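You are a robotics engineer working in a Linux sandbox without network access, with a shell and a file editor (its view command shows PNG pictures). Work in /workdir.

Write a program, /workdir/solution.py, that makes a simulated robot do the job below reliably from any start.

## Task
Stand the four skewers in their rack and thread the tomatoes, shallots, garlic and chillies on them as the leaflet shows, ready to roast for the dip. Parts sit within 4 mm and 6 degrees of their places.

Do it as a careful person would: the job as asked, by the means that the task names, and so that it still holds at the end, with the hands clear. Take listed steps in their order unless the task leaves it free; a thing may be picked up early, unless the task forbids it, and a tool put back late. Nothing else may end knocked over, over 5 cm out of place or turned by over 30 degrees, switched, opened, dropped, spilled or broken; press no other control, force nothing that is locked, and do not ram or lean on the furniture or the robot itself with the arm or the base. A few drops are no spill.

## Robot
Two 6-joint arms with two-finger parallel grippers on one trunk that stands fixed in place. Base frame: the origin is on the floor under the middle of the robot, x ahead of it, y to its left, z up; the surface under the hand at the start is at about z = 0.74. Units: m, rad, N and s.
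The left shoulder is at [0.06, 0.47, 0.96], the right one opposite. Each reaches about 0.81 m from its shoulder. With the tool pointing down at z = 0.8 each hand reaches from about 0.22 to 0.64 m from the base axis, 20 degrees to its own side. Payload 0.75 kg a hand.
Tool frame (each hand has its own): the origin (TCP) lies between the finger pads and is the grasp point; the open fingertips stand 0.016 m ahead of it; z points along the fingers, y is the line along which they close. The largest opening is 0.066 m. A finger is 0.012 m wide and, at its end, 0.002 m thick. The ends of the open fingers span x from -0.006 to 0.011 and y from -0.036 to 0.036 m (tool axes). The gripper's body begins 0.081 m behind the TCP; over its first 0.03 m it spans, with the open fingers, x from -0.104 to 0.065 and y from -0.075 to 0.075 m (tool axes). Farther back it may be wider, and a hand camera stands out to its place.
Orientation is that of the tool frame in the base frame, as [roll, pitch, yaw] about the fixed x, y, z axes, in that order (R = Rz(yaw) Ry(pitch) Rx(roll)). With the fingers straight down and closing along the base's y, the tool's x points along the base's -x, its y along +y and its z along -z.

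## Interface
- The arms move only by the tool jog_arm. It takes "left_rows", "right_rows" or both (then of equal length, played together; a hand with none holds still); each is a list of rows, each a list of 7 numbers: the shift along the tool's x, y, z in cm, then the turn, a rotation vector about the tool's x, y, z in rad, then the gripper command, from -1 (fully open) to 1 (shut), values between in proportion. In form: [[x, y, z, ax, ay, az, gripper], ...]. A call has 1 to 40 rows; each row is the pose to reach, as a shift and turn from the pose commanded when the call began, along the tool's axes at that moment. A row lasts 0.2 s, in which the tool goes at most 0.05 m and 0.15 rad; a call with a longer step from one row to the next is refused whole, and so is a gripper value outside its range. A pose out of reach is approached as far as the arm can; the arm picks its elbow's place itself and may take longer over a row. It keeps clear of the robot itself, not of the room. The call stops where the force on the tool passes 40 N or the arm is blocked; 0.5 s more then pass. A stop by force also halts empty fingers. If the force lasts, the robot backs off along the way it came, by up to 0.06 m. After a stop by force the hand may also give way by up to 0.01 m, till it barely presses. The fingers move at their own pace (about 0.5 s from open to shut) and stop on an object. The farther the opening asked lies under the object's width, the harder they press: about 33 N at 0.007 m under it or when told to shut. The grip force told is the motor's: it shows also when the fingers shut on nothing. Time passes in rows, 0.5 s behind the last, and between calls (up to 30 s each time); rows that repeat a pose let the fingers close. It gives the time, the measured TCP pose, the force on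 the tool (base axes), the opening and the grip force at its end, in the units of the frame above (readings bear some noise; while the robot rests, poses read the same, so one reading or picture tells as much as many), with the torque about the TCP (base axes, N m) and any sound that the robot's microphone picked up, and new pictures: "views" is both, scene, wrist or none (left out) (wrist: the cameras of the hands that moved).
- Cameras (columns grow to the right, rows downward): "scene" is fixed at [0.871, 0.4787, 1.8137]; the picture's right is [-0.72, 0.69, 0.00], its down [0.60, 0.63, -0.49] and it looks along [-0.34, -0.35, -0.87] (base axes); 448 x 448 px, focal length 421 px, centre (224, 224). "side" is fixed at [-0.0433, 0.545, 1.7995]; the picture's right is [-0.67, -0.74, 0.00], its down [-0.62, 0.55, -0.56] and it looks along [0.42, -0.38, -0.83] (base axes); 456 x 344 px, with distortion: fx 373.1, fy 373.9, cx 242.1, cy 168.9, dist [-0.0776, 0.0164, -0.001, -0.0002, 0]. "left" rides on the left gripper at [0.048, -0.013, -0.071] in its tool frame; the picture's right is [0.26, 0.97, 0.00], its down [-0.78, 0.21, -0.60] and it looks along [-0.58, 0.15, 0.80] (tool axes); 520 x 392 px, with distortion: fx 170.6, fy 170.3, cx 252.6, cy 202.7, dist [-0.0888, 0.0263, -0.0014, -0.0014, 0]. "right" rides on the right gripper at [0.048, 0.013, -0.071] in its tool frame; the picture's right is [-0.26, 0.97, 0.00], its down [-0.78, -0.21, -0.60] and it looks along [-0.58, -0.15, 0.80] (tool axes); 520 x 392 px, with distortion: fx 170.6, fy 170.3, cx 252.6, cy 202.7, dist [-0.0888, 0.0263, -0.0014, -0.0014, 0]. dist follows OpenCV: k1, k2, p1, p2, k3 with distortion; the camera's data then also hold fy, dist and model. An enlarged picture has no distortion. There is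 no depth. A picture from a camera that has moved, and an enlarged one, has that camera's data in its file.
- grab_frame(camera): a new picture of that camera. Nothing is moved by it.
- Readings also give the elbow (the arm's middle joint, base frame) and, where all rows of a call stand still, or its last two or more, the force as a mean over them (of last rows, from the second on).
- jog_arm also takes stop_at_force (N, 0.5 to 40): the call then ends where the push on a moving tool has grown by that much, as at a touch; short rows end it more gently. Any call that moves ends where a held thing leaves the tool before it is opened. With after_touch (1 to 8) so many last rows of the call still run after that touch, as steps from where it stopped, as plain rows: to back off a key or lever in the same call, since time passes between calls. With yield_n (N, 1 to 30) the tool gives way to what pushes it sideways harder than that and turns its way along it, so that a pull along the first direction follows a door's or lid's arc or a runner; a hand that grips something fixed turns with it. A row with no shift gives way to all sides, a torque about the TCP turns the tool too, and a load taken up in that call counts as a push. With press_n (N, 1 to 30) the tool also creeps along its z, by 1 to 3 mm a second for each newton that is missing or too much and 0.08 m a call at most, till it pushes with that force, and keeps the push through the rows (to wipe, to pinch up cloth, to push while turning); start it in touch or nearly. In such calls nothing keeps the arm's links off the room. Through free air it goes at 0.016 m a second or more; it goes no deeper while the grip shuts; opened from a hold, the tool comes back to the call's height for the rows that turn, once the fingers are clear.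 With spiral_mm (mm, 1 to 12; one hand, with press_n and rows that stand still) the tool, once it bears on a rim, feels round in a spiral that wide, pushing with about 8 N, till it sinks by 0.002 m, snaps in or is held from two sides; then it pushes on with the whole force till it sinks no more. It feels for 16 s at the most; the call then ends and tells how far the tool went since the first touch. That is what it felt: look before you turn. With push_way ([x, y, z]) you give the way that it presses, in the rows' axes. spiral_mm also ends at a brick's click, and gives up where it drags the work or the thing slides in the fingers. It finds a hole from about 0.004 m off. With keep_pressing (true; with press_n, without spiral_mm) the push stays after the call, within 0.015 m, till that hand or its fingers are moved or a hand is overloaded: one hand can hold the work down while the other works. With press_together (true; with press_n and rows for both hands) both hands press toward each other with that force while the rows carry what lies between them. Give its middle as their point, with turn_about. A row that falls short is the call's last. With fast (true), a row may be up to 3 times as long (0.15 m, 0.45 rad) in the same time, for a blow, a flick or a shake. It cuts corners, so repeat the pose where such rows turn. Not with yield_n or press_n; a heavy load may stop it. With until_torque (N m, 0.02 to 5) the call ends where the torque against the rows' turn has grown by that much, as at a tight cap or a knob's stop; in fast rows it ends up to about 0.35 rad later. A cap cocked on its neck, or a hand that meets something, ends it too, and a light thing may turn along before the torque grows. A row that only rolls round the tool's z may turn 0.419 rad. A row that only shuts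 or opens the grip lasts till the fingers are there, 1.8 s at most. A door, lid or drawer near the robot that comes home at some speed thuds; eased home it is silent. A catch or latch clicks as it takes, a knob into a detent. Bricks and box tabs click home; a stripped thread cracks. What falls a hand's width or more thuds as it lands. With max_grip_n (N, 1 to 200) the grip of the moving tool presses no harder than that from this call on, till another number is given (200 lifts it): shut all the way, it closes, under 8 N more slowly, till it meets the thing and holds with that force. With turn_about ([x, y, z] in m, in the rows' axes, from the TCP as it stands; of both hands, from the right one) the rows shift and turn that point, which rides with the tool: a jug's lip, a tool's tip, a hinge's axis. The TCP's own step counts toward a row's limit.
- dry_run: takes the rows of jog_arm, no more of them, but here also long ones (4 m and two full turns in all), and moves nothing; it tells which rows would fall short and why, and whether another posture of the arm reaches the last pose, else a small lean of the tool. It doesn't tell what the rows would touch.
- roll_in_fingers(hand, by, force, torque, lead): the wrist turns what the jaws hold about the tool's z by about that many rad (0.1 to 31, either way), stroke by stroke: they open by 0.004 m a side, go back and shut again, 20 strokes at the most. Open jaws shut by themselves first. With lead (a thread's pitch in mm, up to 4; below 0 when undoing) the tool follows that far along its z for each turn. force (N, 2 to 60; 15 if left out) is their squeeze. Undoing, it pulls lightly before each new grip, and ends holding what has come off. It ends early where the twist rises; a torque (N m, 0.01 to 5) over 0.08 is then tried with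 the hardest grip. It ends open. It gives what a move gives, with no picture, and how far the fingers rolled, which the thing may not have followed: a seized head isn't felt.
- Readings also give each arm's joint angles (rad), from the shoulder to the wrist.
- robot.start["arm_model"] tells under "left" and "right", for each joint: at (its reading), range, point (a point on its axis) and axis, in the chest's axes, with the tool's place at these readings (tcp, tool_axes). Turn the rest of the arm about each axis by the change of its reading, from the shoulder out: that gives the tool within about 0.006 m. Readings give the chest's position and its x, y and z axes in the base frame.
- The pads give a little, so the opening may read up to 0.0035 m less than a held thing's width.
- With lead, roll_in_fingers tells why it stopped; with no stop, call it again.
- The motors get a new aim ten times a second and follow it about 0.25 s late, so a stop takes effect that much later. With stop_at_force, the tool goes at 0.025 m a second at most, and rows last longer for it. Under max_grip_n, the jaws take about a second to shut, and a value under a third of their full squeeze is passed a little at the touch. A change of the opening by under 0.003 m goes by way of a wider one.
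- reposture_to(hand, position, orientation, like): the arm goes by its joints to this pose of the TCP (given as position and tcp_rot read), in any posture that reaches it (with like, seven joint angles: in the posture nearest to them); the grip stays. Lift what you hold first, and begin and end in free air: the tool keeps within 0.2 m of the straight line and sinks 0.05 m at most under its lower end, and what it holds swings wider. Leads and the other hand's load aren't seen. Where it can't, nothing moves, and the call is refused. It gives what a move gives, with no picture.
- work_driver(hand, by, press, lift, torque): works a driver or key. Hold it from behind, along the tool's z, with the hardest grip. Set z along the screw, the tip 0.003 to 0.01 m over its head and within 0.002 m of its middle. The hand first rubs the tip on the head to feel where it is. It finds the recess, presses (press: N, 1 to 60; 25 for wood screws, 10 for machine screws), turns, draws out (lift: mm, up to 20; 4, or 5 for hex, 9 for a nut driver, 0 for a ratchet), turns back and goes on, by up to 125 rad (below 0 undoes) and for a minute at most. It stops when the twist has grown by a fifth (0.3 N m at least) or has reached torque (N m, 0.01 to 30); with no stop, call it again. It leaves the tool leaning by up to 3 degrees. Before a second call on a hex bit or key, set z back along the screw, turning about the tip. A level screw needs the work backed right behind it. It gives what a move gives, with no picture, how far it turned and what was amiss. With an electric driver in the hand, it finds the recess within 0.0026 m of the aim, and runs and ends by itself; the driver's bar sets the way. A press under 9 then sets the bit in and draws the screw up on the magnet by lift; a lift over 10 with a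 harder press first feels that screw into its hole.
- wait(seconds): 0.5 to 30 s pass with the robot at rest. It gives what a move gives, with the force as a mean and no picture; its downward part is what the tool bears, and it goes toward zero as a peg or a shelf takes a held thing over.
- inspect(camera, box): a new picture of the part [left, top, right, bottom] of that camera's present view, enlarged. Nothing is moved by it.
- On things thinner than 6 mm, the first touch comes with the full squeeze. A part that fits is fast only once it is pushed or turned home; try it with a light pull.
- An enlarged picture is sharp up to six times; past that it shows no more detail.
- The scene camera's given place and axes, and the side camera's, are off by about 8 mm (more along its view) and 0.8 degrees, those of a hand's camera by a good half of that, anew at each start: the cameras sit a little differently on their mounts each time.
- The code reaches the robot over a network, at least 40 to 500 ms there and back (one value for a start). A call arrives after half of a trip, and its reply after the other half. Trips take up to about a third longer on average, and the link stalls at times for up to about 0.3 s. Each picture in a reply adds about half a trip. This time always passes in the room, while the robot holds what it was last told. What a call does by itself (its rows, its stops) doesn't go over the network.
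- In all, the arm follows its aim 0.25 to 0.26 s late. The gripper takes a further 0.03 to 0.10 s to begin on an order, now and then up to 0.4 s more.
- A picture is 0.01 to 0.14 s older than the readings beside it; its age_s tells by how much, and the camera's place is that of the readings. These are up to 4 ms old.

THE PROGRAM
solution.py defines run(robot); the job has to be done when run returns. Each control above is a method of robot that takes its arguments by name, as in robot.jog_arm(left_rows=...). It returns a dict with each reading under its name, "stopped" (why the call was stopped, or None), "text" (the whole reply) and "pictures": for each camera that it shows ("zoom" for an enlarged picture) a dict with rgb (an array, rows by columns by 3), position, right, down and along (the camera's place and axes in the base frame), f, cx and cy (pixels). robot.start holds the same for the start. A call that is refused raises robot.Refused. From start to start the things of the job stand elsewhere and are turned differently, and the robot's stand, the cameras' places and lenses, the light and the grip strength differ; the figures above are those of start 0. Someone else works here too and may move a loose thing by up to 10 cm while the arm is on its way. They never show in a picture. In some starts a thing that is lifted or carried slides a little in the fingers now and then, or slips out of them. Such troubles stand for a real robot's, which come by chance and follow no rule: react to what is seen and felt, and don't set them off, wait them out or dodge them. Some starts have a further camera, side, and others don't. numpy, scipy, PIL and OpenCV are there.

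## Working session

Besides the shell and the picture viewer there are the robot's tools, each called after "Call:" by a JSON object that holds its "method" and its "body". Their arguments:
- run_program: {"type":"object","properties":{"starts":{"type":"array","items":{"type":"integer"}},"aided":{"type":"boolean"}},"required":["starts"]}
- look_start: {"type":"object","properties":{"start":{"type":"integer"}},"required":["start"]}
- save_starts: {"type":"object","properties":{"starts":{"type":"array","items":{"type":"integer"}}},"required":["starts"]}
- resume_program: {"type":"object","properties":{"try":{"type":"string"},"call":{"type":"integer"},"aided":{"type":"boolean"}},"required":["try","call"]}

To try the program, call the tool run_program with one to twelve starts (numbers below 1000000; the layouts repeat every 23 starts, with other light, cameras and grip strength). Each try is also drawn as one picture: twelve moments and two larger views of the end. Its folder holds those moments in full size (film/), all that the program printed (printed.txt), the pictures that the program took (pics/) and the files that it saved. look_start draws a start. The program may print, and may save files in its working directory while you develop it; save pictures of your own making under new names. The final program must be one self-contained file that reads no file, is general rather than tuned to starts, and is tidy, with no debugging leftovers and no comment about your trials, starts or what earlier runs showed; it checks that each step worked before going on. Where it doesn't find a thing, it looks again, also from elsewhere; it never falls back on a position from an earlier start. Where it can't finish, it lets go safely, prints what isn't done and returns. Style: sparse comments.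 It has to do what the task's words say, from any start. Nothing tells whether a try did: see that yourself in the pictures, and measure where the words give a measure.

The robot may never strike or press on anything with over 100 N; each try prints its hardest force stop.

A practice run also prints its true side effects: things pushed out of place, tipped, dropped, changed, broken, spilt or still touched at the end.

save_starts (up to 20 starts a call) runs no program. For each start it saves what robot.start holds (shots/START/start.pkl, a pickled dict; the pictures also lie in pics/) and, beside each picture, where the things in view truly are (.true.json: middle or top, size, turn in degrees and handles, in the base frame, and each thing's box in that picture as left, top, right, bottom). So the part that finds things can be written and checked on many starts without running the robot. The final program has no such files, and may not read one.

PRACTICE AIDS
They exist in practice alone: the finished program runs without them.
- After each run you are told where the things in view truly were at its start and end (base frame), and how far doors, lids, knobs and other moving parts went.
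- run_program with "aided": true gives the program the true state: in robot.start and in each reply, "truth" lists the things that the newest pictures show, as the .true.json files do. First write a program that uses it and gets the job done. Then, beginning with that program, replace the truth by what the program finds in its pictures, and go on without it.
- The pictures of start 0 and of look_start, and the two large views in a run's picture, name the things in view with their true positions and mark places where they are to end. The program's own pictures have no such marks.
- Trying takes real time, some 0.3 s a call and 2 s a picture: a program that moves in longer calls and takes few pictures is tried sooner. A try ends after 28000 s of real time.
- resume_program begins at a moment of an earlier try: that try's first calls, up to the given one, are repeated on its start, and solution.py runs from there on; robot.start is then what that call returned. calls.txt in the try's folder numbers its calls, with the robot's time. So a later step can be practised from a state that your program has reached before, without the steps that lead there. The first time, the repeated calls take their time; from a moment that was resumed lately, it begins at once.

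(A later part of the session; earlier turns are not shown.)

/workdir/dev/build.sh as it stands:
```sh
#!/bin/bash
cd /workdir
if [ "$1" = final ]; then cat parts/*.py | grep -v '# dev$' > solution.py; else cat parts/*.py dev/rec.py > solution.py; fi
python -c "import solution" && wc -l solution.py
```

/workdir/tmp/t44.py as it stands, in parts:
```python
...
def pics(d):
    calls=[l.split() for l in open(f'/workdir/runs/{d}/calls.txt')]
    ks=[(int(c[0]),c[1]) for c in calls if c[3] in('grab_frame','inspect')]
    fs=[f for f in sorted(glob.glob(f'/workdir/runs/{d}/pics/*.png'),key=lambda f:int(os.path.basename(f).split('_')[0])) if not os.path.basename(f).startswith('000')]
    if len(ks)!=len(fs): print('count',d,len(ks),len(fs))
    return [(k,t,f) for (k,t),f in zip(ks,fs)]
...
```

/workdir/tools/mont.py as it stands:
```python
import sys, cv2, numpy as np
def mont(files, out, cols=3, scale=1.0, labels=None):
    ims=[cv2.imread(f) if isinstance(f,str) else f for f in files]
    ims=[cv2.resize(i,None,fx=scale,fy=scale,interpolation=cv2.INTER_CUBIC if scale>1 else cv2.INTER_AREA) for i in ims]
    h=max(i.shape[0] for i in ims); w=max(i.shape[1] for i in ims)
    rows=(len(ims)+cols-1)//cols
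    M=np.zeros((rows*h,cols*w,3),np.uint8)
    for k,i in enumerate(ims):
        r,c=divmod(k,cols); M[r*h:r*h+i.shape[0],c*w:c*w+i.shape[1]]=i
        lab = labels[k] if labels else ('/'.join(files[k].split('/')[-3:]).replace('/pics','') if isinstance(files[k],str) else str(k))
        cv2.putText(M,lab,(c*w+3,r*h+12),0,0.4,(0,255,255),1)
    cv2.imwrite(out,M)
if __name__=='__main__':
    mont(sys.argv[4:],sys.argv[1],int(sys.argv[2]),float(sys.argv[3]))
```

View /workdir/tmp/wood.png

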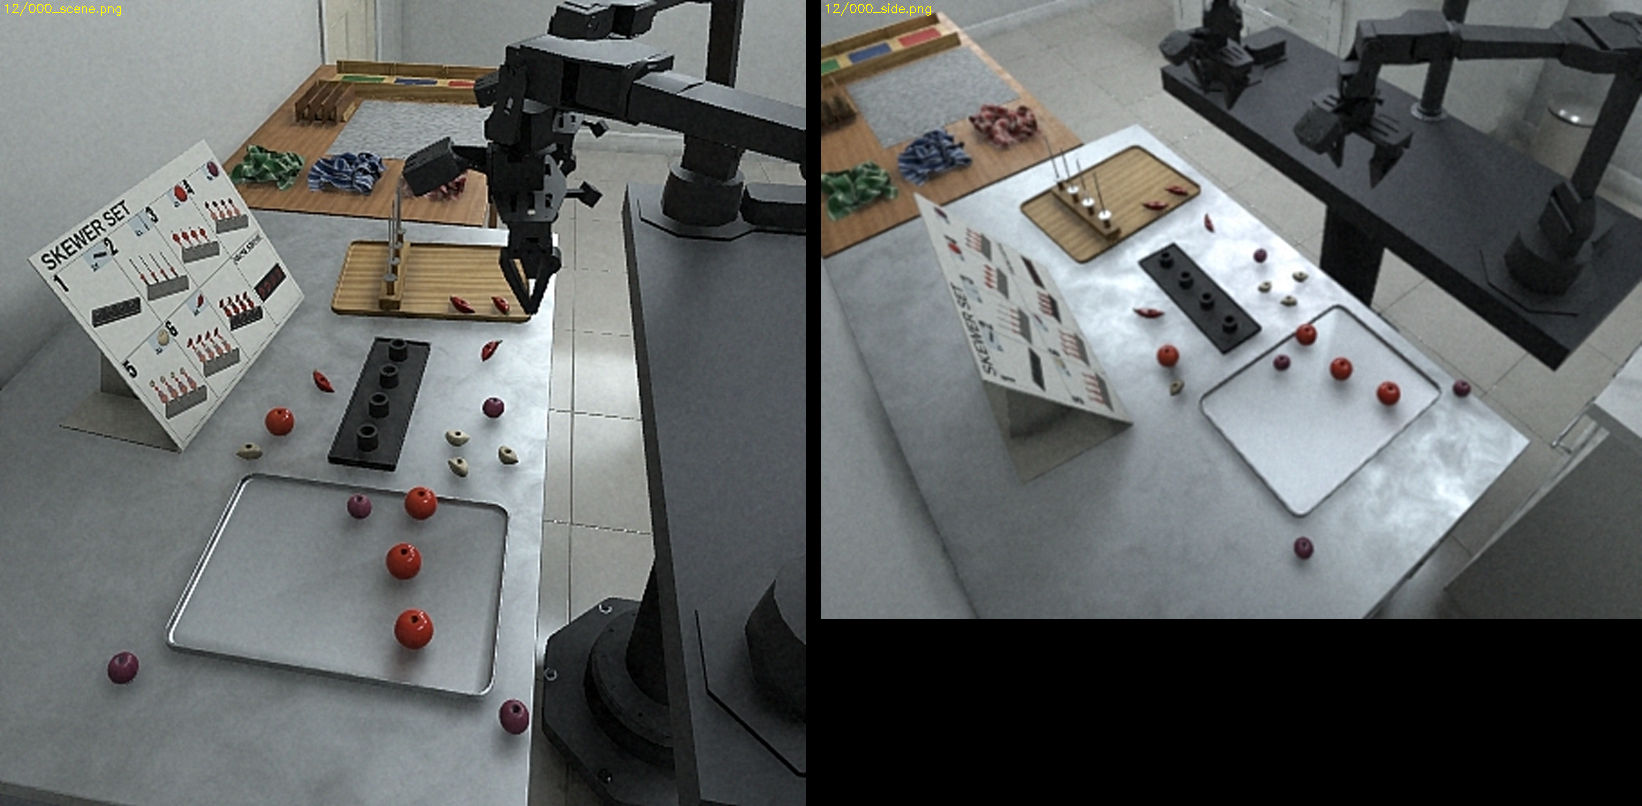

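```bash
cd /workdir; dev/build.sh final; python dev/lint.py; diff tmp/final_030.py solution.py; cp solution.py tmp/final_033.py; rm -rf tmp/parts_033; cp -r parts tmp/parts_033
```

```text
2391 solution.py
unused globals ['run']
unused attrs []
unused in is_red {'light'}
unused in is_purple {'light'}
unused in is_cream {'light'}
unused in is_green {'light', 'b'}
unused in is_wood {'light'}
unused in is_brown {'light'}
unused in is_grey {'light'}
unused in find_trays {'a', 'b'}
unused in find_leaflet {'a', 'b'}
unused in held {'hold'}
unused in lines {'a', 'b'}
undefined {'guard', 'disc'}
comments: ['# Arm kinematics, from the shoulder.', '# Joint friction and sag, in rad at a typical load.', '# The shoulder and the elbow stick the most, so they are used last.', '# Colour tests: each takes redness, yellowness and lightness, and gives 0 to 1.', "# A finger's two convex pieces in the tool frame, with y from its pad.", "# Sizes of the fixtures, and the angle from the rack's length at which the leaflet shows the tips.", "# An arm's errors: joint offsets, shift of its base, shift and turn of its camera.", '# Obstacles are sets of beads: x, y, z, radius.', '# The kitchen counter beside the table, from its top corner; that corner as reckoned from the tray.', '# Tool poses of the tour over the table: x, y, z, azimuth, tilt, lean.', '# What a load was taken up for; limit is the most effort at which it still goes straight to its socket.', '# Moving about', '# Taking stock', '# Measuring', '# Handling', '# The lower finger slides out from under it while the upper one draws its top over.', '# Postures in which something went wrong are shunned until the job has got further.']
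1039a1040,1042
> # The kitchen counter beside the table, from its top corner; that corner as reckoned from the tray.
> COUNTER_BEADS = lattice(*[way * np.arange(0.017, 0.16, 0.035) for way in (-1, 1, -1)], [0.032])
> COUNTER_CORNER = np.array([-0.195, 0.305, 0.17])
1077a1081
>         self.counter = Place(self.tray.point + COUNTER_CORNER, 0.0)
1130c1134
<                  (LEAFLET_BEADS, self.leaflet)] + [(RACK_BEADS, self.rack)] * rack
---
>                  (LEAFLET_BEADS, self.leaflet), (COUNTER_BEADS, self.counter)] + [(RACK_BEADS, self.rack)] * rack
```

Call:
{"method": "run_program", "body": {"starts": [64,65,66,67,68,69,70,71,72,73,74,75]}}

```text
start 64: the program ran to its end; ended at 1347 s after 832 calls; force stops 0; side effects: none; picture: runs/033_start64/film.png
truly, at the start (base frame, m): skewer rack middle [0.504, 0.149, 0.756], turned 92.0 degrees; skewer middle [0.519, -0.06, 0.826], turned -89.0 degrees; skewer middle [0.52, -0.12, 0.826], turned -89.0 degrees; skewer middle [0.52, -0.18, 0.826], turned -89.0 degrees; skewer middle [0.521, -0.24, 0.826], turned -89.0 degrees; small tomato middle [0.428, 0.426, 0.761], turned 45.0 degrees; small tomato middle [0.364, 0.307, 0.756], turned -158.0 degrees; small tomato middle [0.445, 0.678, 0.756], turned -64.0 degrees; small tomato middle [0.6, 0.494, 0.761], turned 13.0 degrees; shallot middle [0.494, 0.46, 0.758], turned -105.0 degrees; shallot middle [0.291, 0.673, 0.753], turned -120.0 degrees; shallot middle [0.371, 0.224, 0.753], turned -103.0 degrees; shallot middle [0.43, 0.524, 0.758], turned 25.0 degrees; garlic clove middle [0.287, 0.252, 0.748], turned 175.0 degrees; garlic clove middle [0.629, 0.299, 0.748], turned -146.0 degrees; garlic clove middle [0.652, 0.379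, 0.748], turned -52.0 degrees
truly, at the end (base frame, m): skewer rack middle [0.38, 0.127, 0.756], turned 121.0 degrees; skewer middle [0.326, 0.217, 0.829], turned -59.0 degrees; skewer middle [0.434, 0.037, 0.829], turned -170.0 degrees; skewer middle [0.399, 0.098, 0.829], turned -92.0 degrees; skewer middle [0.362, 0.157, 0.829], turned -90.0 degrees; small tomato middle [0.362, 0.158, 0.815], turned 116.0 degrees; small tomato middle [0.434, 0.038, 0.815], turned 62.0 degrees; small tomato middle [0.398, 0.098, 0.815], turned 106.0 degrees; small tomato middle [0.326, 0.217, 0.815], turned -97.0 degrees; shallot middle [0.362, 0.158, 0.845], turned -169.0 degrees; shallot middle [0.433, 0.038, 0.845], turned 11.0 degrees; shallot middle [0.326, 0.218, 0.845], turned -169.0 degrees; shallot middle [0.398, 0.098, 0.845], turned 13.0 degrees; garlic clove middle [0.363, 0.158, 0.867], turned 10.0 degrees; garlic clove middle [0.398, 0.098, 0.867], turned 11.0 degrees; garlic clove middle [0.434, 0.037, 0.867], turned 10.0 degrees
All four skewers are threaded.

start 65: the program ran to its end; ended at 1338 s after 832 calls; force stops 0; side effects: none; picture: runs/033_start65/film.png
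truly, at the start (base frame, m): skewer rack middle [0.468, -0.017, 0.756], turned -96.0 degrees; skewer middle [0.533, -0.257, 0.826], turned -88.0 degrees; skewer middle [0.535, -0.317, 0.826], turned -88.0 degrees; skewer middle [0.537, -0.377, 0.826], turned -88.0 degrees; skewer middle [0.539, -0.437, 0.826], turned -88.0 degrees; small tomato middle [0.511, 0.47, 0.756], turned 148.0 degrees; small tomato middle [0.329, 0.381, 0.761], turned 94.0 degrees; small tomato middle [0.486, 0.301, 0.761], turned -132.0 degrees; small tomato middle [0.595, 0.211, 0.762], turned -132.0 degrees; shallot middle [0.465, 0.537, 0.753], turned 65.0 degrees; shallot middle [0.324, 0.143, 0.753], turned -155.0 degrees; shallot middle [0.4, 0.544, 0.753], turned -38.0 degrees; shallot middle [0.615, 0.093, 0.753], turned 38.0 degrees; garlic clove middle [0.573, 0.305, 0.753], turned -140.0 degrees; garlic clove middle [0.318, 0.045, 0.748], turned -80.0 degrees; garlic clove middle [0.726, 0.225, 0.748], turned -84.0 degrees
truly, at the end (base frame, m): skewer rack middle [0.434, 0.019, 0.756], turned -100.0 degrees; skewer middle [0.416, -0.084, 0.829], turned -96.0 degrees; skewer middle [0.428, -0.015, 0.829], turned -82.0 degrees; skewer middle [0.44, 0.053, 0.829], turned 151.0 degrees; skewer middle [0.453, 0.123, 0.829], turned -89.0 degrees; small tomato middle [0.44, 0.053, 0.815], turned -73.0 degrees; small tomato middle [0.452, 0.122, 0.815], turned -66.0 degrees; small tomato middle [0.427, -0.016, 0.815], turned -143.0 degrees; small tomato middle [0.417, -0.084, 0.815], turned -52.0 degrees; shallot middle [0.44, 0.054, 0.845], turned -29.0 degrees; shallot middle [0.416, -0.084, 0.845], turned -30.0 degrees; shallot middle [0.429, -0.016, 0.845], turned -30.0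 degrees; shallot middle [0.452, 0.122, 0.845], turned -31.0 degrees; garlic clove middle [0.453, 0.122, 0.867], turned -32.0 degrees; garlic clove middle [0.441, 0.053, 0.867], turned -31.0 degrees; garlic clove middle [0.429, -0.016, 0.867], turned -32.0 degrees
All four skewers are threaded.

start 66: the program ran to its end; ended at 1679 s after 899 calls; force stops 0; side effects: none; picture: runs/033_start66/film.png
truly, at the start (base frame, m): skewer rack middle [0.501, 0.092, 0.756], turned 0.0 degrees; skewer middle [0.568, -0.069, 0.826], turned -89.0 degrees; skewer middle [0.569, -0.129, 0.826], turned -89.0 degrees; skewer middle [0.571, -0.189, 0.826], turned -89.0 degrees; skewer middle [0.572, -0.249, 0.826], turned -89.0 degrees; small tomato middle [0.303, 0.155, 0.756], turned -73.0 degrees; small tomato middle [0.499, 0.64, 0.756], turned 41.0 degrees; small tomato middle [0.645, 0.502, 0.761], turned -104.0 degrees; small tomato middle [0.653, 0.294, 0.756], turned 152.0 degrees; shallot middle [0.323, 0.573, 0.753], turned 73.0 degrees; shallot middle [0.603, 0.583, 0.758], turned 21.0 degrees; shallot middle [0.721, 0.34, 0.753], turned -134.0 degrees; shallot middle [0.551, 0.215, 0.753], turned 29.0 degrees; garlic clove middle [0.478, 0.543, 0.753], turned 137.0 degrees; garlic clove middle [0.429, 0.185, 0.748], turned 105.0 degrees; garlic clove middle [0.608, 0.658, 0.748], turned 66.0 degrees
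truly, at the end (base frame, m): skewer rack middle [0.452, 0.027, 0.756], turned 20.0 degrees; skewer middle [0.485, 0.039, 0.829], turned -11.0 degrees; skewer middle [0.551, 0.062, 0.829], turned -119.0 degrees; skewer middle [0.419, 0.015, 0.829], turned -3.0 degrees; skewer middle [0.353, -0.008, 0.829], turned 119.0 degrees; small tomato middle [0.551, 0.063, 0.815], turned 157.0 degrees; small tomato middle [0.419, 0.015, 0.815], turned 151.0 degrees; small tomato middle [0.354, -0.009, 0.815], turned -94.0 degrees; small tomato middle [0.486, 0.039, 0.815], turned 42.0 degrees; shallot middle [0.419, 0.015, 0.845], turned -90.0 degrees; shallot middle [0.485, 0.04, 0.845], turned 87.0 degrees; shallot middle [0.354, -0.008, 0.845], turned -90.0 degrees; shallot middle [0.552, 0.062, 0.845], turned -90.0 degrees; garlic clove middle [0.353, -0.007, 0.867], turned -91.0 degrees; garlic clove middle [0.419, 0.016, 0.867], turned -91.0 degrees; garlic clove middle [0.486, 0.038, 0.867], turned -91.0 degrees
All four skewers are threaded.

start 67: the program ran to its end; ended at 1279 s after 819 calls; force stops 0; side effects: none; picture: runs/033_start67/film.png
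truly, at the start (base frame, m): skewer rack middle [0.495, 0.078, 0.756], turned -32.0 degrees; skewer middle [0.464, -0.212, 0.826], turned -83.0 degrees; skewer middle [0.472, -0.271, 0.826], turned -83.0 degrees; skewer middle [0.479, -0.331, 0.826], turned -83.0 degrees; skewer middle [0.487, -0.39, 0.826], turned -83.0 degrees; small tomato middle [0.469, 0.584, 0.756], turned 145.0 degrees; small tomato middle [0.521, 0.334, 0.761], turned 168.0 degrees; small tomato middle [0.522, 0.465, 0.761], turned 80.0 degrees; small tomato middle [0.7, 0.325, 0.756], turned -66.0 degrees; shallot middle [0.312, 0.115, 0.753], turned -117.0 degrees; shallot middle [0.322, 0.514, 0.754], turned 164.0 degrees; shallot middle [0.295, 0.171, 0.753], turned -165.0 degrees; shallot middle [0.34, 0.31, 0.758], turned -19.0 degrees; garlic clove middle [0.403, 0.287, 0.753], turned 134.0 degrees; garlic clove middle [0.292, 0.461, 0.753], turned -166.0 degrees; garlic clove middle [0.507, 0.225, 0.748], turned 142.0 degrees
truly, at the end (base frame, m): skewer rack middle [0.375, 0.024, 0.756], turned -2.0 degrees; skewer middle [0.48, 0.02, 0.829], turned -25.0 degrees; skewer middle [0.41, 0.023, 0.829], turned -133.0 degrees; skewer middle [0.34, 0.026, 0.829], turned -88.0 degrees; skewer middle [0.271, 0.028, 0.829], turned -75.0 degrees; small tomato middle [0.41, 0.023, 0.815], turned -165.0 degrees; small tomato middle [0.34, 0.027, 0.815], turned 119.0 degrees; small tomato middle [0.271, 0.028, 0.815], turned -51.0 degrees; small tomato middle [0.48, 0.02, 0.815], turned -84.0 degrees; shallot middle [0.34, 0.025, 0.845], turned 66.0 degrees; shallot middle [0.271, 0.029, 0.845], turned 68.0 degrees; shallot middle [0.481, 0.02, 0.845], turned -112.0 degrees; shallot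 middle [0.41, 0.023, 0.845], turned 70.0 degrees; garlic clove middle [0.41, 0.024, 0.867], turned -113.0 degrees; garlic clove middle [0.271, 0.029, 0.867], turned -113.0 degrees; garlic clove middle [0.34, 0.026, 0.867], turned -113.0 degrees
All four skewers are threaded.

start 68: the program ran to its end; ended at 1205 s after 760 calls; force stops 0; side effects: none; picture: runs/033_start68/film.png
truly, at the start (base frame, m): skewer rack middle [0.539, -0.035, 0.756], turned -176.0 degrees; skewer middle [0.52, -0.181, 0.826], turned -90.0 degrees; skewer middle [0.521, -0.241, 0.826], turned -90.0 degrees; skewer middle [0.521, -0.301, 0.826], turned -90.0 degrees; skewer middle [0.521, -0.361, 0.826], turned -90.0 degrees; small tomato middle [0.518, 0.195, 0.756], turned 175.0 degrees; small tomato middle [0.577, 0.35, 0.761], turned 32.0 degrees; small tomato middle [0.433, 0.383, 0.761], turned -37.0 degrees; small tomato middle [0.658, 0.409, 0.756], turned 26.0 degrees; shallot middle [0.545, 0.108, 0.753], turned 48.0 degrees; shallot middle [0.292, 0.12, 0.753], turned 80.0 degrees; shallot middle [0.479, 0.586, 0.753], turned -126.0 degrees; shallot middle [0.605, 0.472, 0.758], turned -20.0 degrees; garlic clove middle [0.301, 0.554, 0.748], turned -66.0 degrees; garlic clove middle [0.668, 0.12, 0.748], turned -42.0 degrees; garlic clove middle [0.485, 0.122, 0.748], turned 28.0 degrees
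truly, at the end (base frame, m): skewer rack middle [0.402, -0.009, 0.756], turned -161.0 degrees; skewer middle [0.435, 0.002, 0.829], turned -33.0 degrees; skewer middle [0.369, -0.02, 0.829], turned -29.0 degrees; skewer middle [0.501, 0.026, 0.829], turned -79.0 degrees; skewer middle [0.303, -0.044, 0.829], turned -89.0 degrees; small tomato middle [0.435, 0.002, 0.815], turned -55.0 degrees; small tomato middle [0.368, -0.02, 0.815], turned -158.0 degrees; small tomato middle [0.303, -0.044, 0.815], turned -160.0 degrees; small tomato middle [0.501, 0.025, 0.815], turned -64.0 degrees; shallot middle [0.435, 0.003, 0.845], turned 90.0 degrees; shallot middle [0.368, -0.021, 0.845], turned -92.0 degrees; shallot middle [0.304, -0.044, 0.845], turned 88.0 degrees; shallot middle [0.501, 0.025, 0.845], turned -88.0 degrees; garlic clove middle [0.369, -0.021, 0.867], turned -92.0 degrees; garlic clove middle [0.5, 0.025, 0.867], turned -92.0 degrees; garlic clove middle [0.302, -0.043, 0.867], turned -91.0 degrees
All four skewers are threaded.

start 69: the program ran to its end; ended at 1633 s after 797 calls; force stops 0; side effects: none; picture: runs/033_start69/film.png
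truly, at the start (base frame, m): skewer rack middle [0.518, 0.068, 0.756], turned 1.0 degrees; skewer middle [0.528, -0.174, 0.826], turned -93.0 degrees; skewer middle [0.526, -0.234, 0.826], turned -93.0 degrees; skewer middle [0.523, -0.294, 0.826], turned -93.0 degrees; skewer middle [0.52, -0.354, 0.826], turned -93.0 degrees; small tomato middle [0.356, 0.547, 0.756], turned 93.0 degrees; small tomato middle [0.615, 0.573, 0.756], turned -161.0 degrees; small tomato middle [0.583, 0.329, 0.761], turned 130.0 degrees; small tomato middle [0.472, 0.278, 0.761], turned -63.0 degrees; shallot middle [0.32, 0.465, 0.758], turned -168.0 degrees; shallot middle [0.337, 0.128, 0.753], turned 10.0 degrees; shallot middle [0.461, 0.433, 0.758], turned 179.0 degrees; shallot middle [0.308, 0.185, 0.753], turned -10.0 degrees; garlic clove middle [0.317, -0.044, 0.748], turned -136.0 degrees; garlic clove middle [0.669, 0.266, 0.748], turned -86.0 degrees; garlic clove middle [0.676, 0.403, 0.748], turned -43.0 degrees
truly, at the end (base frame, m): skewer rack middle [0.407, 0.067, 0.756], turned 10.0 degrees; skewer middle [0.372, 0.061, 0.829], turned 58.0 degrees; skewer middle [0.442, 0.073, 0.829], turned -54.0 degrees; skewer middle [0.511, 0.085, 0.829], turned 178.0 degrees; skewer middle [0.304, 0.049, 0.829], turned -88.0 degrees; small tomato middle [0.442, 0.074, 0.815], turned 102.0 degrees; small tomato middle [0.511, 0.086, 0.815], turned 99.0 degrees; small tomato middle [0.372, 0.062, 0.815], turned 10.0 degrees; small tomato middle [0.304, 0.049, 0.815], turned 61.0 degrees; shallot middle [0.304, 0.049, 0.845], turned 81.0 degrees; shallot middle [0.441, 0.073, 0.845], turned 80.0 degrees; shallot middle [0.51, 0.086, 0.845], turned -97.0 degrees; shallot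 middle [0.373, 0.061, 0.845], turned -98.0 degrees; garlic clove middle [0.304, 0.049, 0.867], turned -100.0 degrees; garlic clove middle [0.51, 0.085, 0.867], turned -103.0 degrees; garlic clove middle [0.372, 0.062, 0.867], turned -101.0 degrees
All four skewers are threaded.

start 70: the program ran to its end; ended at 1262 s after 859 calls; force stops 0; side effects: none; picture: runs/033_start70/film.png
truly, at the start (base frame, m): skewer rack middle [0.502, 0.091, 0.756], turned -97.0 degrees; skewer middle [0.516, -0.118, 0.826], turned -90.0 degrees; skewer middle [0.517, -0.178, 0.826], turned -90.0 degrees; skewer middle [0.517, -0.238, 0.826], turned -90.0 degrees; skewer middle [0.518, -0.298, 0.826], turned -90.0 degrees; small tomato middle [0.515, 0.444, 0.761], turned -94.0 degrees; small tomato middle [0.53, 0.643, 0.756], turned 142.0 degrees; small tomato middle [0.655, 0.134, 0.756], turned 173.0 degrees; small tomato middle [0.696, 0.424, 0.756], turned 124.0 degrees; shallot middle [0.553, 0.275, 0.753], turned 21.0 degrees; shallot middle [0.333, 0.619, 0.753], turned -176.0 degrees; shallot middle [0.553, 0.58, 0.753], turned -33.0 degrees; shallot middle [0.346, 0.441, 0.758], turned -75.0 degrees; garlic clove middle [0.271, 0.44, 0.748], turned 35.0 degrees; garlic clove middle [0.396, 0.495, 0.753], turned 120.0 degrees; garlic clove middle [0.294, 0.12, 0.748], turned -23.0 degrees
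truly, at the end (base frame, m): skewer rack middle [0.384, 0.072, 0.756], turned -138.0 degrees; skewer middle [0.307, 0.002, 0.829], turned -89.0 degrees; skewer middle [0.358, 0.049, 0.829], turned -88.0 degrees; skewer middle [0.462, 0.143, 0.829], turned -48.0 degrees; skewer middle [0.41, 0.096, 0.829], turned -34.0 degrees; small tomato middle [0.411, 0.095, 0.815], turned 175.0 degrees; small tomato middle [0.358, 0.048, 0.815], turned -140.0 degrees; small tomato middle [0.306, 0.001, 0.815], turned -117.0 degrees; small tomato middle [0.462, 0.143, 0.815], turned -36.0 degrees; shallot middle [0.358, 0.049, 0.845], turned -64.0 degrees; shallot middle [0.41, 0.096, 0.845], turned 113.0 degrees; shallot middle [0.307, 0.002, 0.845], turned -67.0 degrees; shallot middle [0.461, 0.143, 0.845], turned 115.0 degrees; garlic clove middle [0.358, 0.049, 0.867], turned -67.0 degrees; garlic clove middle [0.41, 0.095, 0.867], turned -68.0 degrees; garlic clove middle [0.462, 0.142, 0.867], turned -68.0 degrees
All four skewers are threaded.

start 71: the program ran to its end; ended at 1212 s after 768 calls; force stops 0; side effects: none; picture: runs/033_start71/film.png
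truly, at the start (base frame, m): skewer rack middle [0.416, 0.027, 0.756], turned 166.0 degrees; skewer middle [0.533, -0.216, 0.826], turned -83.0 degrees; skewer middle [0.54, -0.276, 0.826], turned -83.0 degrees; skewer middle [0.548, -0.335, 0.826], turned -83.0 degrees; skewer middle [0.556, -0.395, 0.826], turned -83.0 degrees; small tomato middle [0.323, 0.49, 0.756], turned 49.0 degrees; small tomato middle [0.472, 0.532, 0.756], turned -79.0 degrees; small tomato middle [0.65, 0.159, 0.756], turned -69.0 degrees; small tomato middle [0.332, 0.375, 0.761], turned 148.0 degrees; shallot middle [0.395, 0.206, 0.758], turned -8.0 degrees; shallot middle [0.432, 0.256, 0.758], turned 81.0 degrees; shallot middle [0.661, 0.487, 0.753], turned 152.0 degrees; shallot middle [0.482, 0.302, 0.758], turned -144.0 degrees; garlic clove middle [0.266, 0.318, 0.748], turned -17.0 degrees; garlic clove middle [0.268, 0.4, 0.748], turned -72.0 degrees; garlic clove middle [0.489, 0.379, 0.753], turned 132.0 degrees
truly, at the end (base frame, m): skewer rack middle [0.414, 0.081, 0.756], turned -175.0 degrees; skewer middle [0.519, 0.09, 0.829], turned -52.0 degrees; skewer middle [0.449, 0.084, 0.829], turned -126.0 degrees; skewer middle [0.38, 0.077, 0.829], turned -56.0 degrees; skewer middle [0.31, 0.071, 0.829], turned -86.0 degrees; small tomato middle [0.45, 0.084, 0.815], turned 30.0 degrees; small tomato middle [0.379, 0.078, 0.815], turned -120.0 degrees; small tomato middle [0.518, 0.09, 0.815], turned -179.0 degrees; small tomato middle [0.309, 0.072, 0.815], turned -152.0 degrees; shallot middle [0.311, 0.072, 0.845], turned -104.0 degrees; shallot middle [0.519, 0.09, 0.845], turned 74.0 degrees; shallot middle [0.38, 0.077, 0.845], turned -105.0 degrees;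 shallot middle [0.449, 0.084, 0.845], turned -103.0 degrees; garlic clove middle [0.31, 0.071, 0.867], turned -105.0 degrees; garlic clove middle [0.38, 0.077, 0.867], turned -106.0 degrees; garlic clove middle [0.52, 0.089, 0.867], turned -106.0 degrees
All four skewers are threaded.

start 72: the program ran to its end; ended at 1567 s after 862 calls; force stops 0; side effects: none; picture: runs/033_start72/film.png
truly, at the start (base frame, m): skewer rack middle [0.507, 0.032, 0.756], turned -90.0 degrees; skewer middle [0.519, -0.221, 0.826], turned -93.0 degrees; skewer middle [0.516, -0.281, 0.826], turned -93.0 degrees; skewer middle [0.513, -0.341, 0.826], turned -93.0 degrees; skewer middle [0.51, -0.401, 0.826], turned -93.0 degrees; small tomato middle [0.587, 0.385, 0.761], turned -38.0 degrees; small tomato middle [0.335, 0.344, 0.761], turned 33.0 degrees; small tomato middle [0.55, 0.262, 0.762], turned 116.0 degrees; small tomato middle [0.52, 0.52, 0.758], turned 45.0 degrees; shallot middle [0.429, 0.182, 0.753], turned -94.0 degrees; shallot middle [0.364, 0.185, 0.753], turned 5.0 degrees; shallot middle [0.721, 0.298, 0.753], turned 121.0 degrees; shallot middle [0.613, 0.068, 0.753], turned 122.0 degrees; garlic clove middle [0.332, 0.417, 0.753], turned 147.0 degrees; garlic clove middle [0.659, 0.455, 0.748], turned 177.0 degrees; garlic clove middle [0.416, 0.562, 0.748], turned 82.0 degrees
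truly, at the end (base frame, m): skewer rack middle [0.4, 0.046, 0.756], turned -134.0 degrees; skewer middle [0.327, -0.029, 0.829], turned -91.0 degrees; skewer middle [0.376, 0.021, 0.829], turned -91.0 degrees; skewer middle [0.425, 0.071, 0.829], turned -102.0 degrees; skewer middle [0.473, 0.121, 0.829], turned -62.0 degrees; small tomato middle [0.425, 0.071, 0.815], turned 53.0 degrees; small tomato middle [0.473, 0.121, 0.815], turned -117.0 degrees; small tomato middle [0.327, -0.03, 0.815], turned 6.0 degrees; small tomato middle [0.376, 0.021, 0.815], turned -14.0 degrees; shallot middle [0.328, -0.03, 0.845], turned -64.0 degrees; shallot middle [0.425, 0.072, 0.845], turned -63.0 degrees; shallot middle [0.376, 0.021, 0.845], turned 115.0 degrees; shallot middle [0.474, 0.122, 0.845], turned 115.0 degrees; garlic clove middle [0.377, 0.02, 0.867], turned -65.0 degrees; garlic clove middle [0.474, 0.121, 0.867], turned -64.0 degrees; garlic clove middle [0.426, 0.071, 0.867], turned -65.0 degrees
All four skewers are threaded.

start 73: the program ran to its end; ended at 1493 s after 802 calls; force stops 0; side effects: none; picture: runs/033_start73/film.png
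truly, at the start (base frame, m): skewer rack middle [0.474, 0.02, 0.756], turned -168.0 degrees; skewer middle [0.527, -0.18, 0.826], turned -90.0 degrees; skewer middle [0.527, -0.24, 0.826], turned -90.0 degrees; skewer middle [0.527, -0.3, 0.826], turned -90.0 degrees; skewer middle [0.527, -0.36, 0.826], turned -90.0 degrees; small tomato middle [0.402, 0.571, 0.756], turned 19.0 degrees; small tomato middle [0.545, 0.552, 0.756], turned 158.0 degrees; small tomato middle [0.43, 0.161, 0.756], turned 144.0 degrees; small tomato middle [0.726, 0.276, 0.756], turned 124.0 degrees; shallot middle [0.414, 0.422, 0.758], turned 48.0 degrees; shallot middle [0.476, 0.564, 0.753], turned -126.0 degrees; shallot middle [0.342, 0.146, 0.753], turned 155.0 degrees; shallot middle [0.619, 0.551, 0.753], turned -9.0 degrees; garlic clove middle [0.657, 0.132, 0.748], turned 101.0 degrees; garlic clove middle [0.359, 0.446, 0.753], turned -61.0 degrees; garlic clove middle [0.369, 0.287, 0.753], turned 73.0 degrees
truly, at the end (base frame, m): skewer rack middle [0.419, 0.031, 0.756], turned -155.0 degrees; skewer middle [0.513, 0.076, 0.829], turned 35.0 degrees; skewer middle [0.45, 0.046, 0.829], turned -19.0 degrees; skewer middle [0.387, 0.016, 0.829], turned 4.0 degrees; skewer middle [0.324, -0.014, 0.829], turned -86.0 degrees; small tomato middle [0.387, 0.016, 0.815], turned 177.0 degrees; small tomato middle [0.514, 0.076, 0.815], turned 69.0 degrees; small tomato middle [0.323, -0.014, 0.815], turned 126.0 degrees; small tomato middle [0.451, 0.046, 0.815], turned 83.0 degrees; shallot middle [0.388, 0.015, 0.845], turned 96.0 degrees; shallot middle [0.514, 0.076, 0.845], turned 96.0 degrees; shallot middle [0.451, 0.046, 0.845], turned -84.0 degrees; shallot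 middle [0.325, -0.015, 0.845], turned 99.0 degrees; garlic clove middle [0.514, 0.077, 0.867], turned -84.0 degrees; garlic clove middle [0.325, -0.015, 0.867], turned -85.0 degrees; garlic clove middle [0.387, 0.016, 0.867], turned -85.0 degrees
All four skewers are threaded.

start 74: the program ran to its end; ended at 1168 s after 767 calls; force stops 0; side effects: none; picture: runs/033_start74/film.png
truly, at the start (base frame, m): skewer rack middle [0.561, 0.021, 0.756], turned 9.0 degrees; skewer middle [0.572, -0.119, 0.826], turned -87.0 degrees; skewer middle [0.576, -0.179, 0.826], turned -87.0 degrees; skewer middle [0.579, -0.239, 0.826], turned -87.0 degrees; skewer middle [0.582, -0.299, 0.826], turned -87.0 degrees; small tomato middle [0.361, 0.248, 0.756], turned -7.0 degrees; small tomato middle [0.583, 0.581, 0.756], turned 70.0 degrees; small tomato middle [0.756, 0.346, 0.756], turned -88.0 degrees; small tomato middle [0.369, 0.575, 0.756], turned -114.0 degrees; shallot middle [0.525, 0.183, 0.753], turned -162.0 degrees; shallot middle [0.365, 0.179, 0.753], turned 171.0 degrees; shallot middle [0.667, 0.153, 0.753], turned -114.0 degrees; shallot middle [0.659, 0.331, 0.758], turned -3.0 degrees; garlic clove middle [0.468, 0.335, 0.753], turned 78.0 degrees; garlic clove middle [0.424, 0.179, 0.748], turned -140.0 degrees; garlic clove middle [0.444, 0.414, 0.753], turned 78.0 degrees
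truly, at the end (base frame, m): skewer rack middle [0.46, 0.042, 0.756], turned 26.0 degrees; skewer middle [0.429, 0.027, 0.829], turned -37.0 degrees; skewer middle [0.492, 0.058, 0.829], turned -114.0 degrees; skewer middle [0.366, -0.003, 0.829], turned -88.0 degrees; skewer middle [0.555, 0.088, 0.829], turned -96.0 degrees; small tomato middle [0.428, 0.027, 0.815], turned -156.0 degrees; small tomato middle [0.366, -0.003, 0.815], turned -39.0 degrees; small tomato middle [0.492, 0.057, 0.815], turned -117.0 degrees; small tomato middle [0.554, 0.088, 0.815], turned 77.0 degrees; shallot middle [0.429, 0.028, 0.845], turned -83.0 degrees; shallot middle [0.491, 0.057, 0.845], turned -82.0 degrees; shallot middle [0.366, -0.003, 0.845], turned -84.0 degrees; shallot middle [0.555, 0.088, 0.845], turned -83.0 degrees; garlic clove middle [0.429, 0.027, 0.867], turned -85.0 degrees; garlic clove middle [0.366, -0.003, 0.867], turned -85.0 degrees; garlic clove middle [0.556, 0.088, 0.867], turned -84.0 degrees
All four skewers are threaded.

start 75: the program ran to its end; ended at 1298 s after 851 calls; force stops 0; side effects: none; picture: runs/033_start75/film.png
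truly, at the start (base frame, m): skewer rack middle [0.542, 0.049, 0.756], turned -92.0 degrees; skewer middle [0.587, -0.195, 0.826], turned -91.0 degrees; skewer middle [0.586, -0.255, 0.826], turned -91.0 degrees; skewer middle [0.584, -0.315, 0.826], turned -91.0 degrees; skewer middle [0.583, -0.375, 0.826], turned -91.0 degrees; small tomato middle [0.544, 0.459, 0.761], turned 153.0 degrees; small tomato middle [0.602, 0.591, 0.756], turned 1.0 degrees; small tomato middle [0.627, 0.454, 0.761], turned -132.0 degrees; small tomato middle [0.687, 0.21, 0.756], turned -34.0 degrees; shallot middle [0.551, 0.371, 0.758], turned -88.0 degrees; shallot middle [0.655, 0.115, 0.753], turned 27.0 degrees; shallot middle [0.386, 0.1, 0.753], turned 69.0 degrees; shallot middle [0.531, 0.302, 0.758], turned 96.0 degrees; garlic clove middle [0.345, -0.02, 0.748], turned -114.0 degrees; garlic clove middle [0.447, 0.084, 0.748], turned -158.0 degrees; garlic clove middle [0.333, 0.125, 0.748], turned -132.0 degrees
truly, at the end (base frame, m): skewer rack middle [0.466, 0.013, 0.756], turned -127.0 degrees; skewer middle [0.488, 0.041, 0.829], turned -42.0 degrees; skewer middle [0.445, -0.015, 0.829], turned -85.0 degrees; skewer middle [0.402, -0.07, 0.829], turned -98.0 degrees; skewer middle [0.529, 0.096, 0.829], turned -90.0 degrees; small tomato middle [0.529, 0.096, 0.815], turned -166.0 degrees; small tomato middle [0.446, -0.014, 0.815], turned -39.0 degrees; small tomato middle [0.401, -0.07, 0.815], turned 168.0 degrees; small tomato middle [0.488, 0.041, 0.815], turned -25.0 degrees; shallot middle [0.445, -0.014, 0.845], turned -58.0 degrees; shallot middle [0.529, 0.096, 0.845], turned -57.0 degrees; shallot middle [0.402, -0.071, 0.845], turned 123.0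 degrees; shallot middle [0.488, 0.04, 0.845], turned 124.0 degrees; garlic clove middle [0.446, -0.015, 0.867], turned -59.0 degrees; garlic clove middle [0.402, -0.07, 0.867], turned -57.0 degrees; garlic clove middle [0.488, 0.04, 0.867], turned -59.0 degrees
All four skewers are threaded.
```

```bash
cd /workdir; cat tmp/t44.py; cat runs/033_start*/printed.txt | sort | uniq -c; grep -il "thud\|left the tool\|slip" runs/033_start*/calls.txt; ls runs/033_start64/film
```

```text
import sys,glob,os; sys.path.insert(0,'/workdir/tools')
from mont import mont
def pics(d):
    calls=[l.split() for l in open(f'/workdir/runs/{d}/calls.txt')]
    ks=[(int(c[0]),c[1]) for c in calls if c[3] in('grab_frame','inspect')]
    fs=[f for f in sorted(glob.glob(f'/workdir/runs/{d}/pics/*.png'),key=lambda f:int(os.path.basename(f).split('_')[0])) if not os.path.basename(f).startswith('000')]
    if len(ks)!=len(fs): print('count',d,len(ks),len(fs))
    return [(k,t,f) for (k,t),f in zip(ks,fs)]
if __name__=='__main__':
    p=[x for x in pics('030_start22') if 462<=x[0]<=492][:12]
    mont([x[2] for x in p],'/workdir/tmp/a.png',4,0.6,['%d %s'%x[:2] for x in p])
    ds=['030_start%d'%s for s in (20,21,22,55,56,57,58,59,60,61,62,63)]
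    mont([pics(d)[-3][2] for d in ds],'/workdir/tmp/b.png',4,0.7,ds)
     12 All four skewers are threaded.
00_0s.png
01_37s.png
02_75s.png
03_143s.png
04_204s.png
05_290s.png
06_464s.png
07_649s.png
08_850s.png
09_998s.png
10_1166s.png
11_1347s.png
```

```bash
cd /workdir; cat > tmp/t54.py <<'E'
import sys; sys.path.insert(0,'/workdir/tmp'); sys.path.insert(0,'/workdir/tools')
from t44 import pics
from mont import mont
ds=['033_start%d'%s for s in range(64,76)]
mont([pics(d)[-3][2] for d in ds],'/workdir/tmp/b.png',4,0.7,ds)
E
python tmp/t54.py
```

```text
(no output)
```

View /workdir/tmp/b.png

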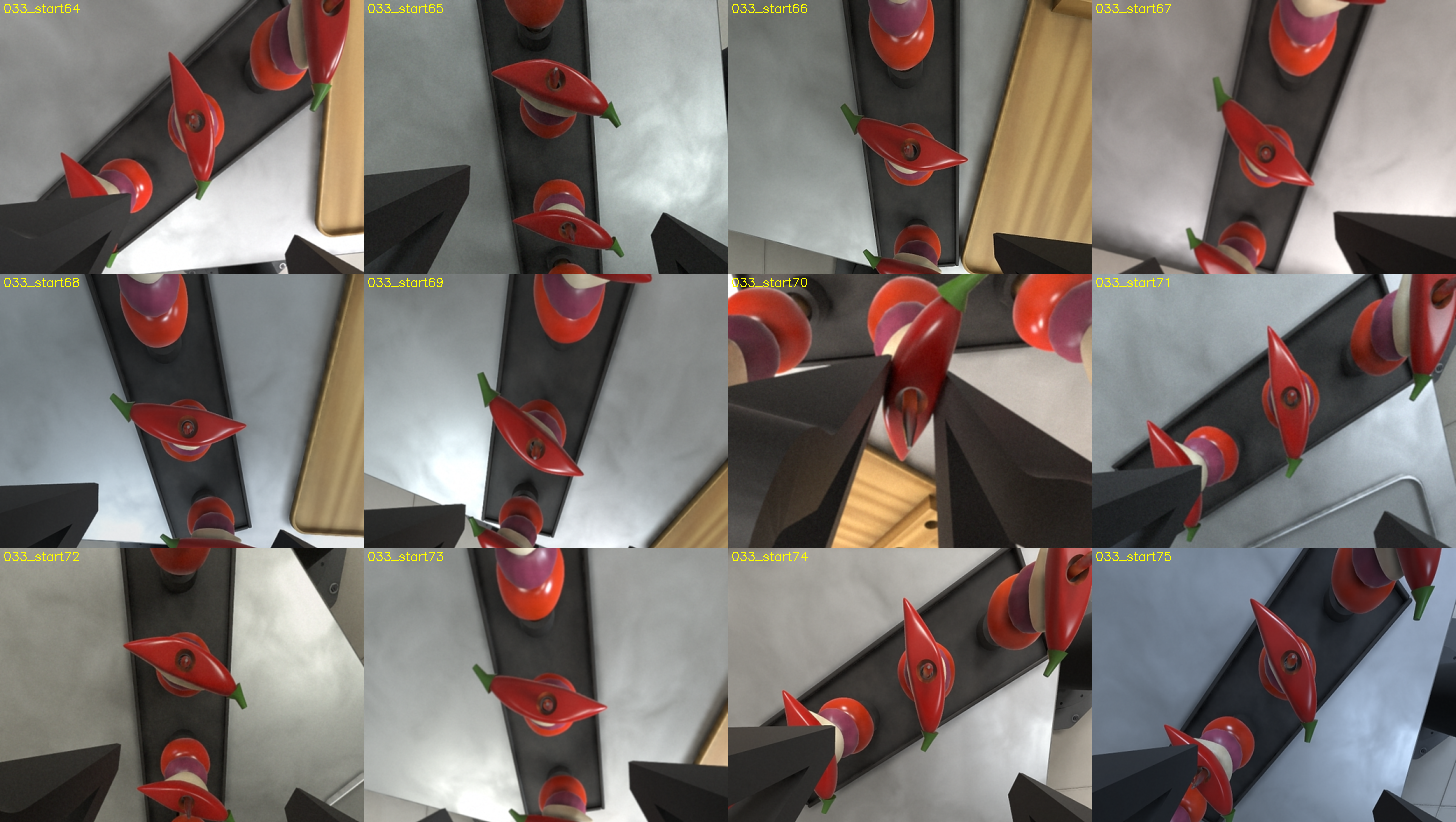

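View /workdir/runs/033_start68/film.png

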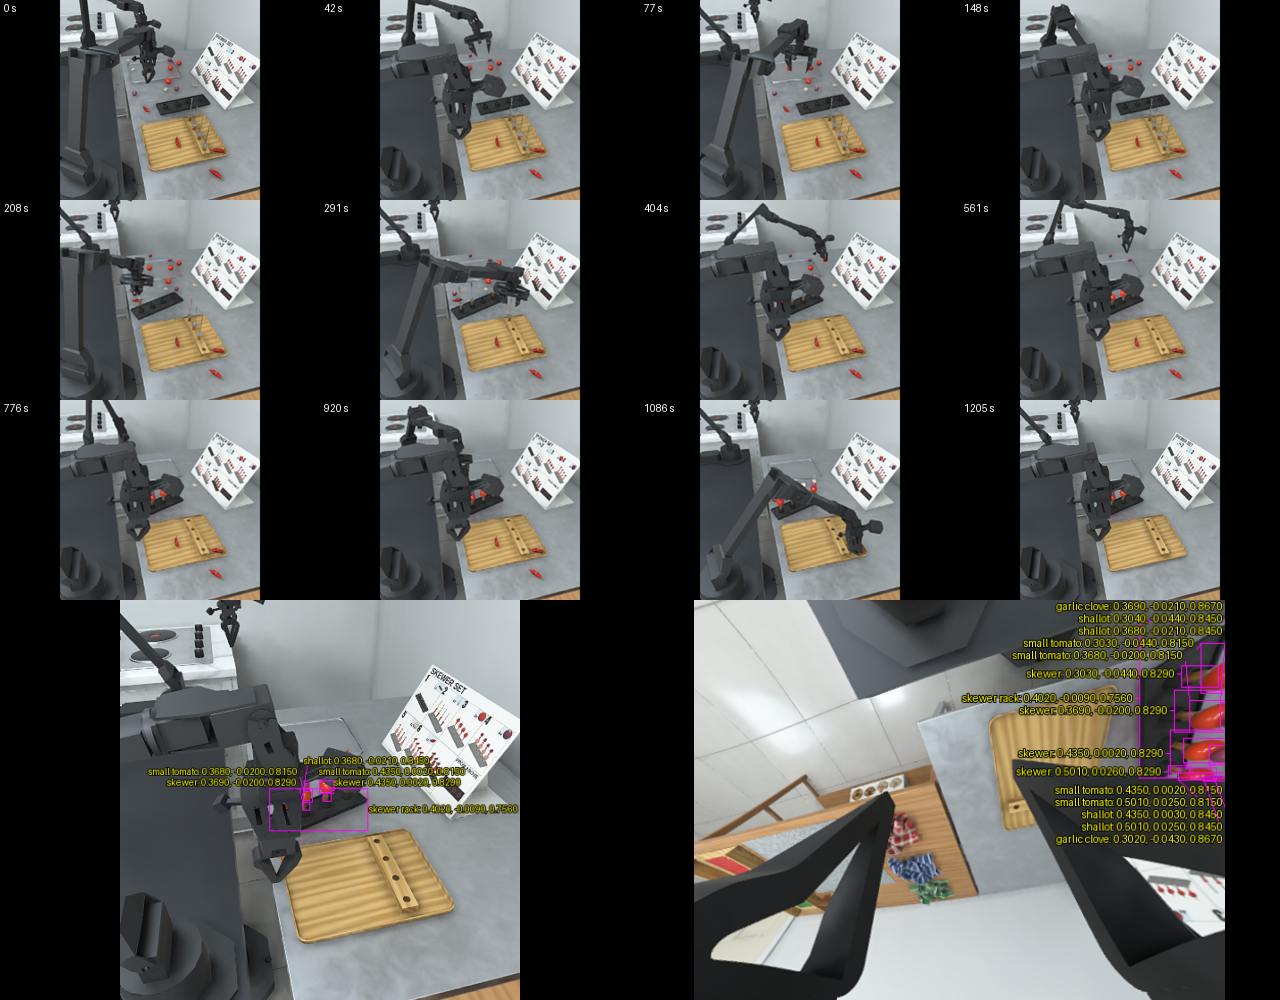

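```bash
cd /workdir; cat > tmp/t55.py <<'E'
import sys; sys.path.insert(0,'/workdir/tmp'); sys.path.insert(0,'/workdir/tools')
from t44 import pics
from mont import mont
p=pics('033_start70')[-24:]
mont([x[2] for x in p],'/workdir/tmp/a.png',6,0.5,['%d %s'%x[:2] for x in p])
fs=[];ls=[]
for s in range(64,76):
    if s==70: continue
    for x in pics('033_start%d'%s)[-4:]: fs.append(x[2]); ls.append('%d %s'%(s,x[0]))
mont(fs,'/workdir/tmp/b.png',8,0.4,ls)
E
python tmp/t55.py; grep -n "def review" -A48 parts/80_job.py | head -130
```

```text
366:    def review(self, arm, socket):
367-        """Checks that the topmost thing of a socket sits as the leaflet shows."""
368-        *below, top = self.scene.stack(socket)
369-        kind = top.kind
370-        middle = top.point + 0.1 * UP * (kind is SKEWER)
371-        self.look_from_above(arm, middle, 0.95, insistence=8 if below else 0)
372-        views = [arm.look(middle, 2 * kind.reach + 0.04 if below else 0.16)]
373-        self.spot_rack([self.rack_view(arm, socket)])
374-        top.lost = True
375-        if not below:
376-            self.spot_skewer(views, socket)
377-            top.lost = False
378-            return
379-        goal = self.goal(kind, socket)
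380-        yaw = goal.yaw + wrap(yaw_of(top.pose.axes) - goal.yaw, kind.period or 2 * np.pi)
381-        sigma = [0.002, 0.002, 0.0012, 0.02, 0.02, {TOMATO: 1e-4, SHALLOT: 0.3}.get(kind, 0.1), 0.015]
382-        result = fit(views, kind.parts, goal.point, rot(2, yaw), sigma, 5)
383-        if result.score < 0.8:
384-            wide = fit_piece(views, kind, goal.point, [0.005, 0.005, 0.002, 0.04, 0.04, 1e-4, 0.015])
385-            result = max(result, fit(views, kind.parts, *wide[:2], sigma, 5), key=lambda f: f.score)
386-        trace('on ' + kind.name, result, upright((goal.point, yaw)))  # dev
387-        if result.score < 0.55:
388-            raise Trouble('a %s is not on its skewer' % kind.name)
389-        top.pose, top.lost = Pose(*result[:2]), False
390-        audit(top)  # dev
391-        turn = wrap(yaw_of(result.axes) - goal.yaw, kind.period or 1e-9)
392-        miss = result.point - goal.point
393-        top.askew = norm(miss) > 0.01 or abs(miss[2]) > 0.004 or abs(turn) > rad(3.5)
394-        top.twisted = abs(turn) > rad(7) and below[-1].kind.period
395-        note('  review', kind.name, (result.point - goal.point) * 1000, np.degrees(turn), top.askew)  # dev
396-
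397-    # Handling
398-
399-    def goal(self, kind, socket, foot=None):
400-        foot = self.scene.sockets()[socket] if foot is None else foot
401-        if kind is SKEWER:
402-            return Goal(foot, 0.0, HOVER, None)
403-        below = SKEWER.guard + sum(2 * other.half for other in KINDS[:KINDS.index(kind)])
404-        return Goal(foot + (below + kind.half) * UP, self.scene.rack.yaw + TIP_ANGLE,
405-                    SKEWER.length + 0.014 - below, self.scene.stack(socket)[0])
406-
407-    def approach(self, arm, thing, grip, opening):
408-        """Brings the open hand over a thing and measures it; False if it lies otherwise than planned."""
409-        planned, tipped = thing.pose, thing.tipped
410-        lift = HOVER if thing.socket is None else self.goal(thing.kind, thing.socket).lift
411-        if thing.socket is not None:
412-            self.check_rack(arm, thing.socket, lifted(carry(planned, grip), lift))
413-        elif thing.kind is not SKEWER:
414-            self.look_from_above(arm, thing.point, thing.point[2] + 0.07, lifted(carry(planned, grip), lift))
```

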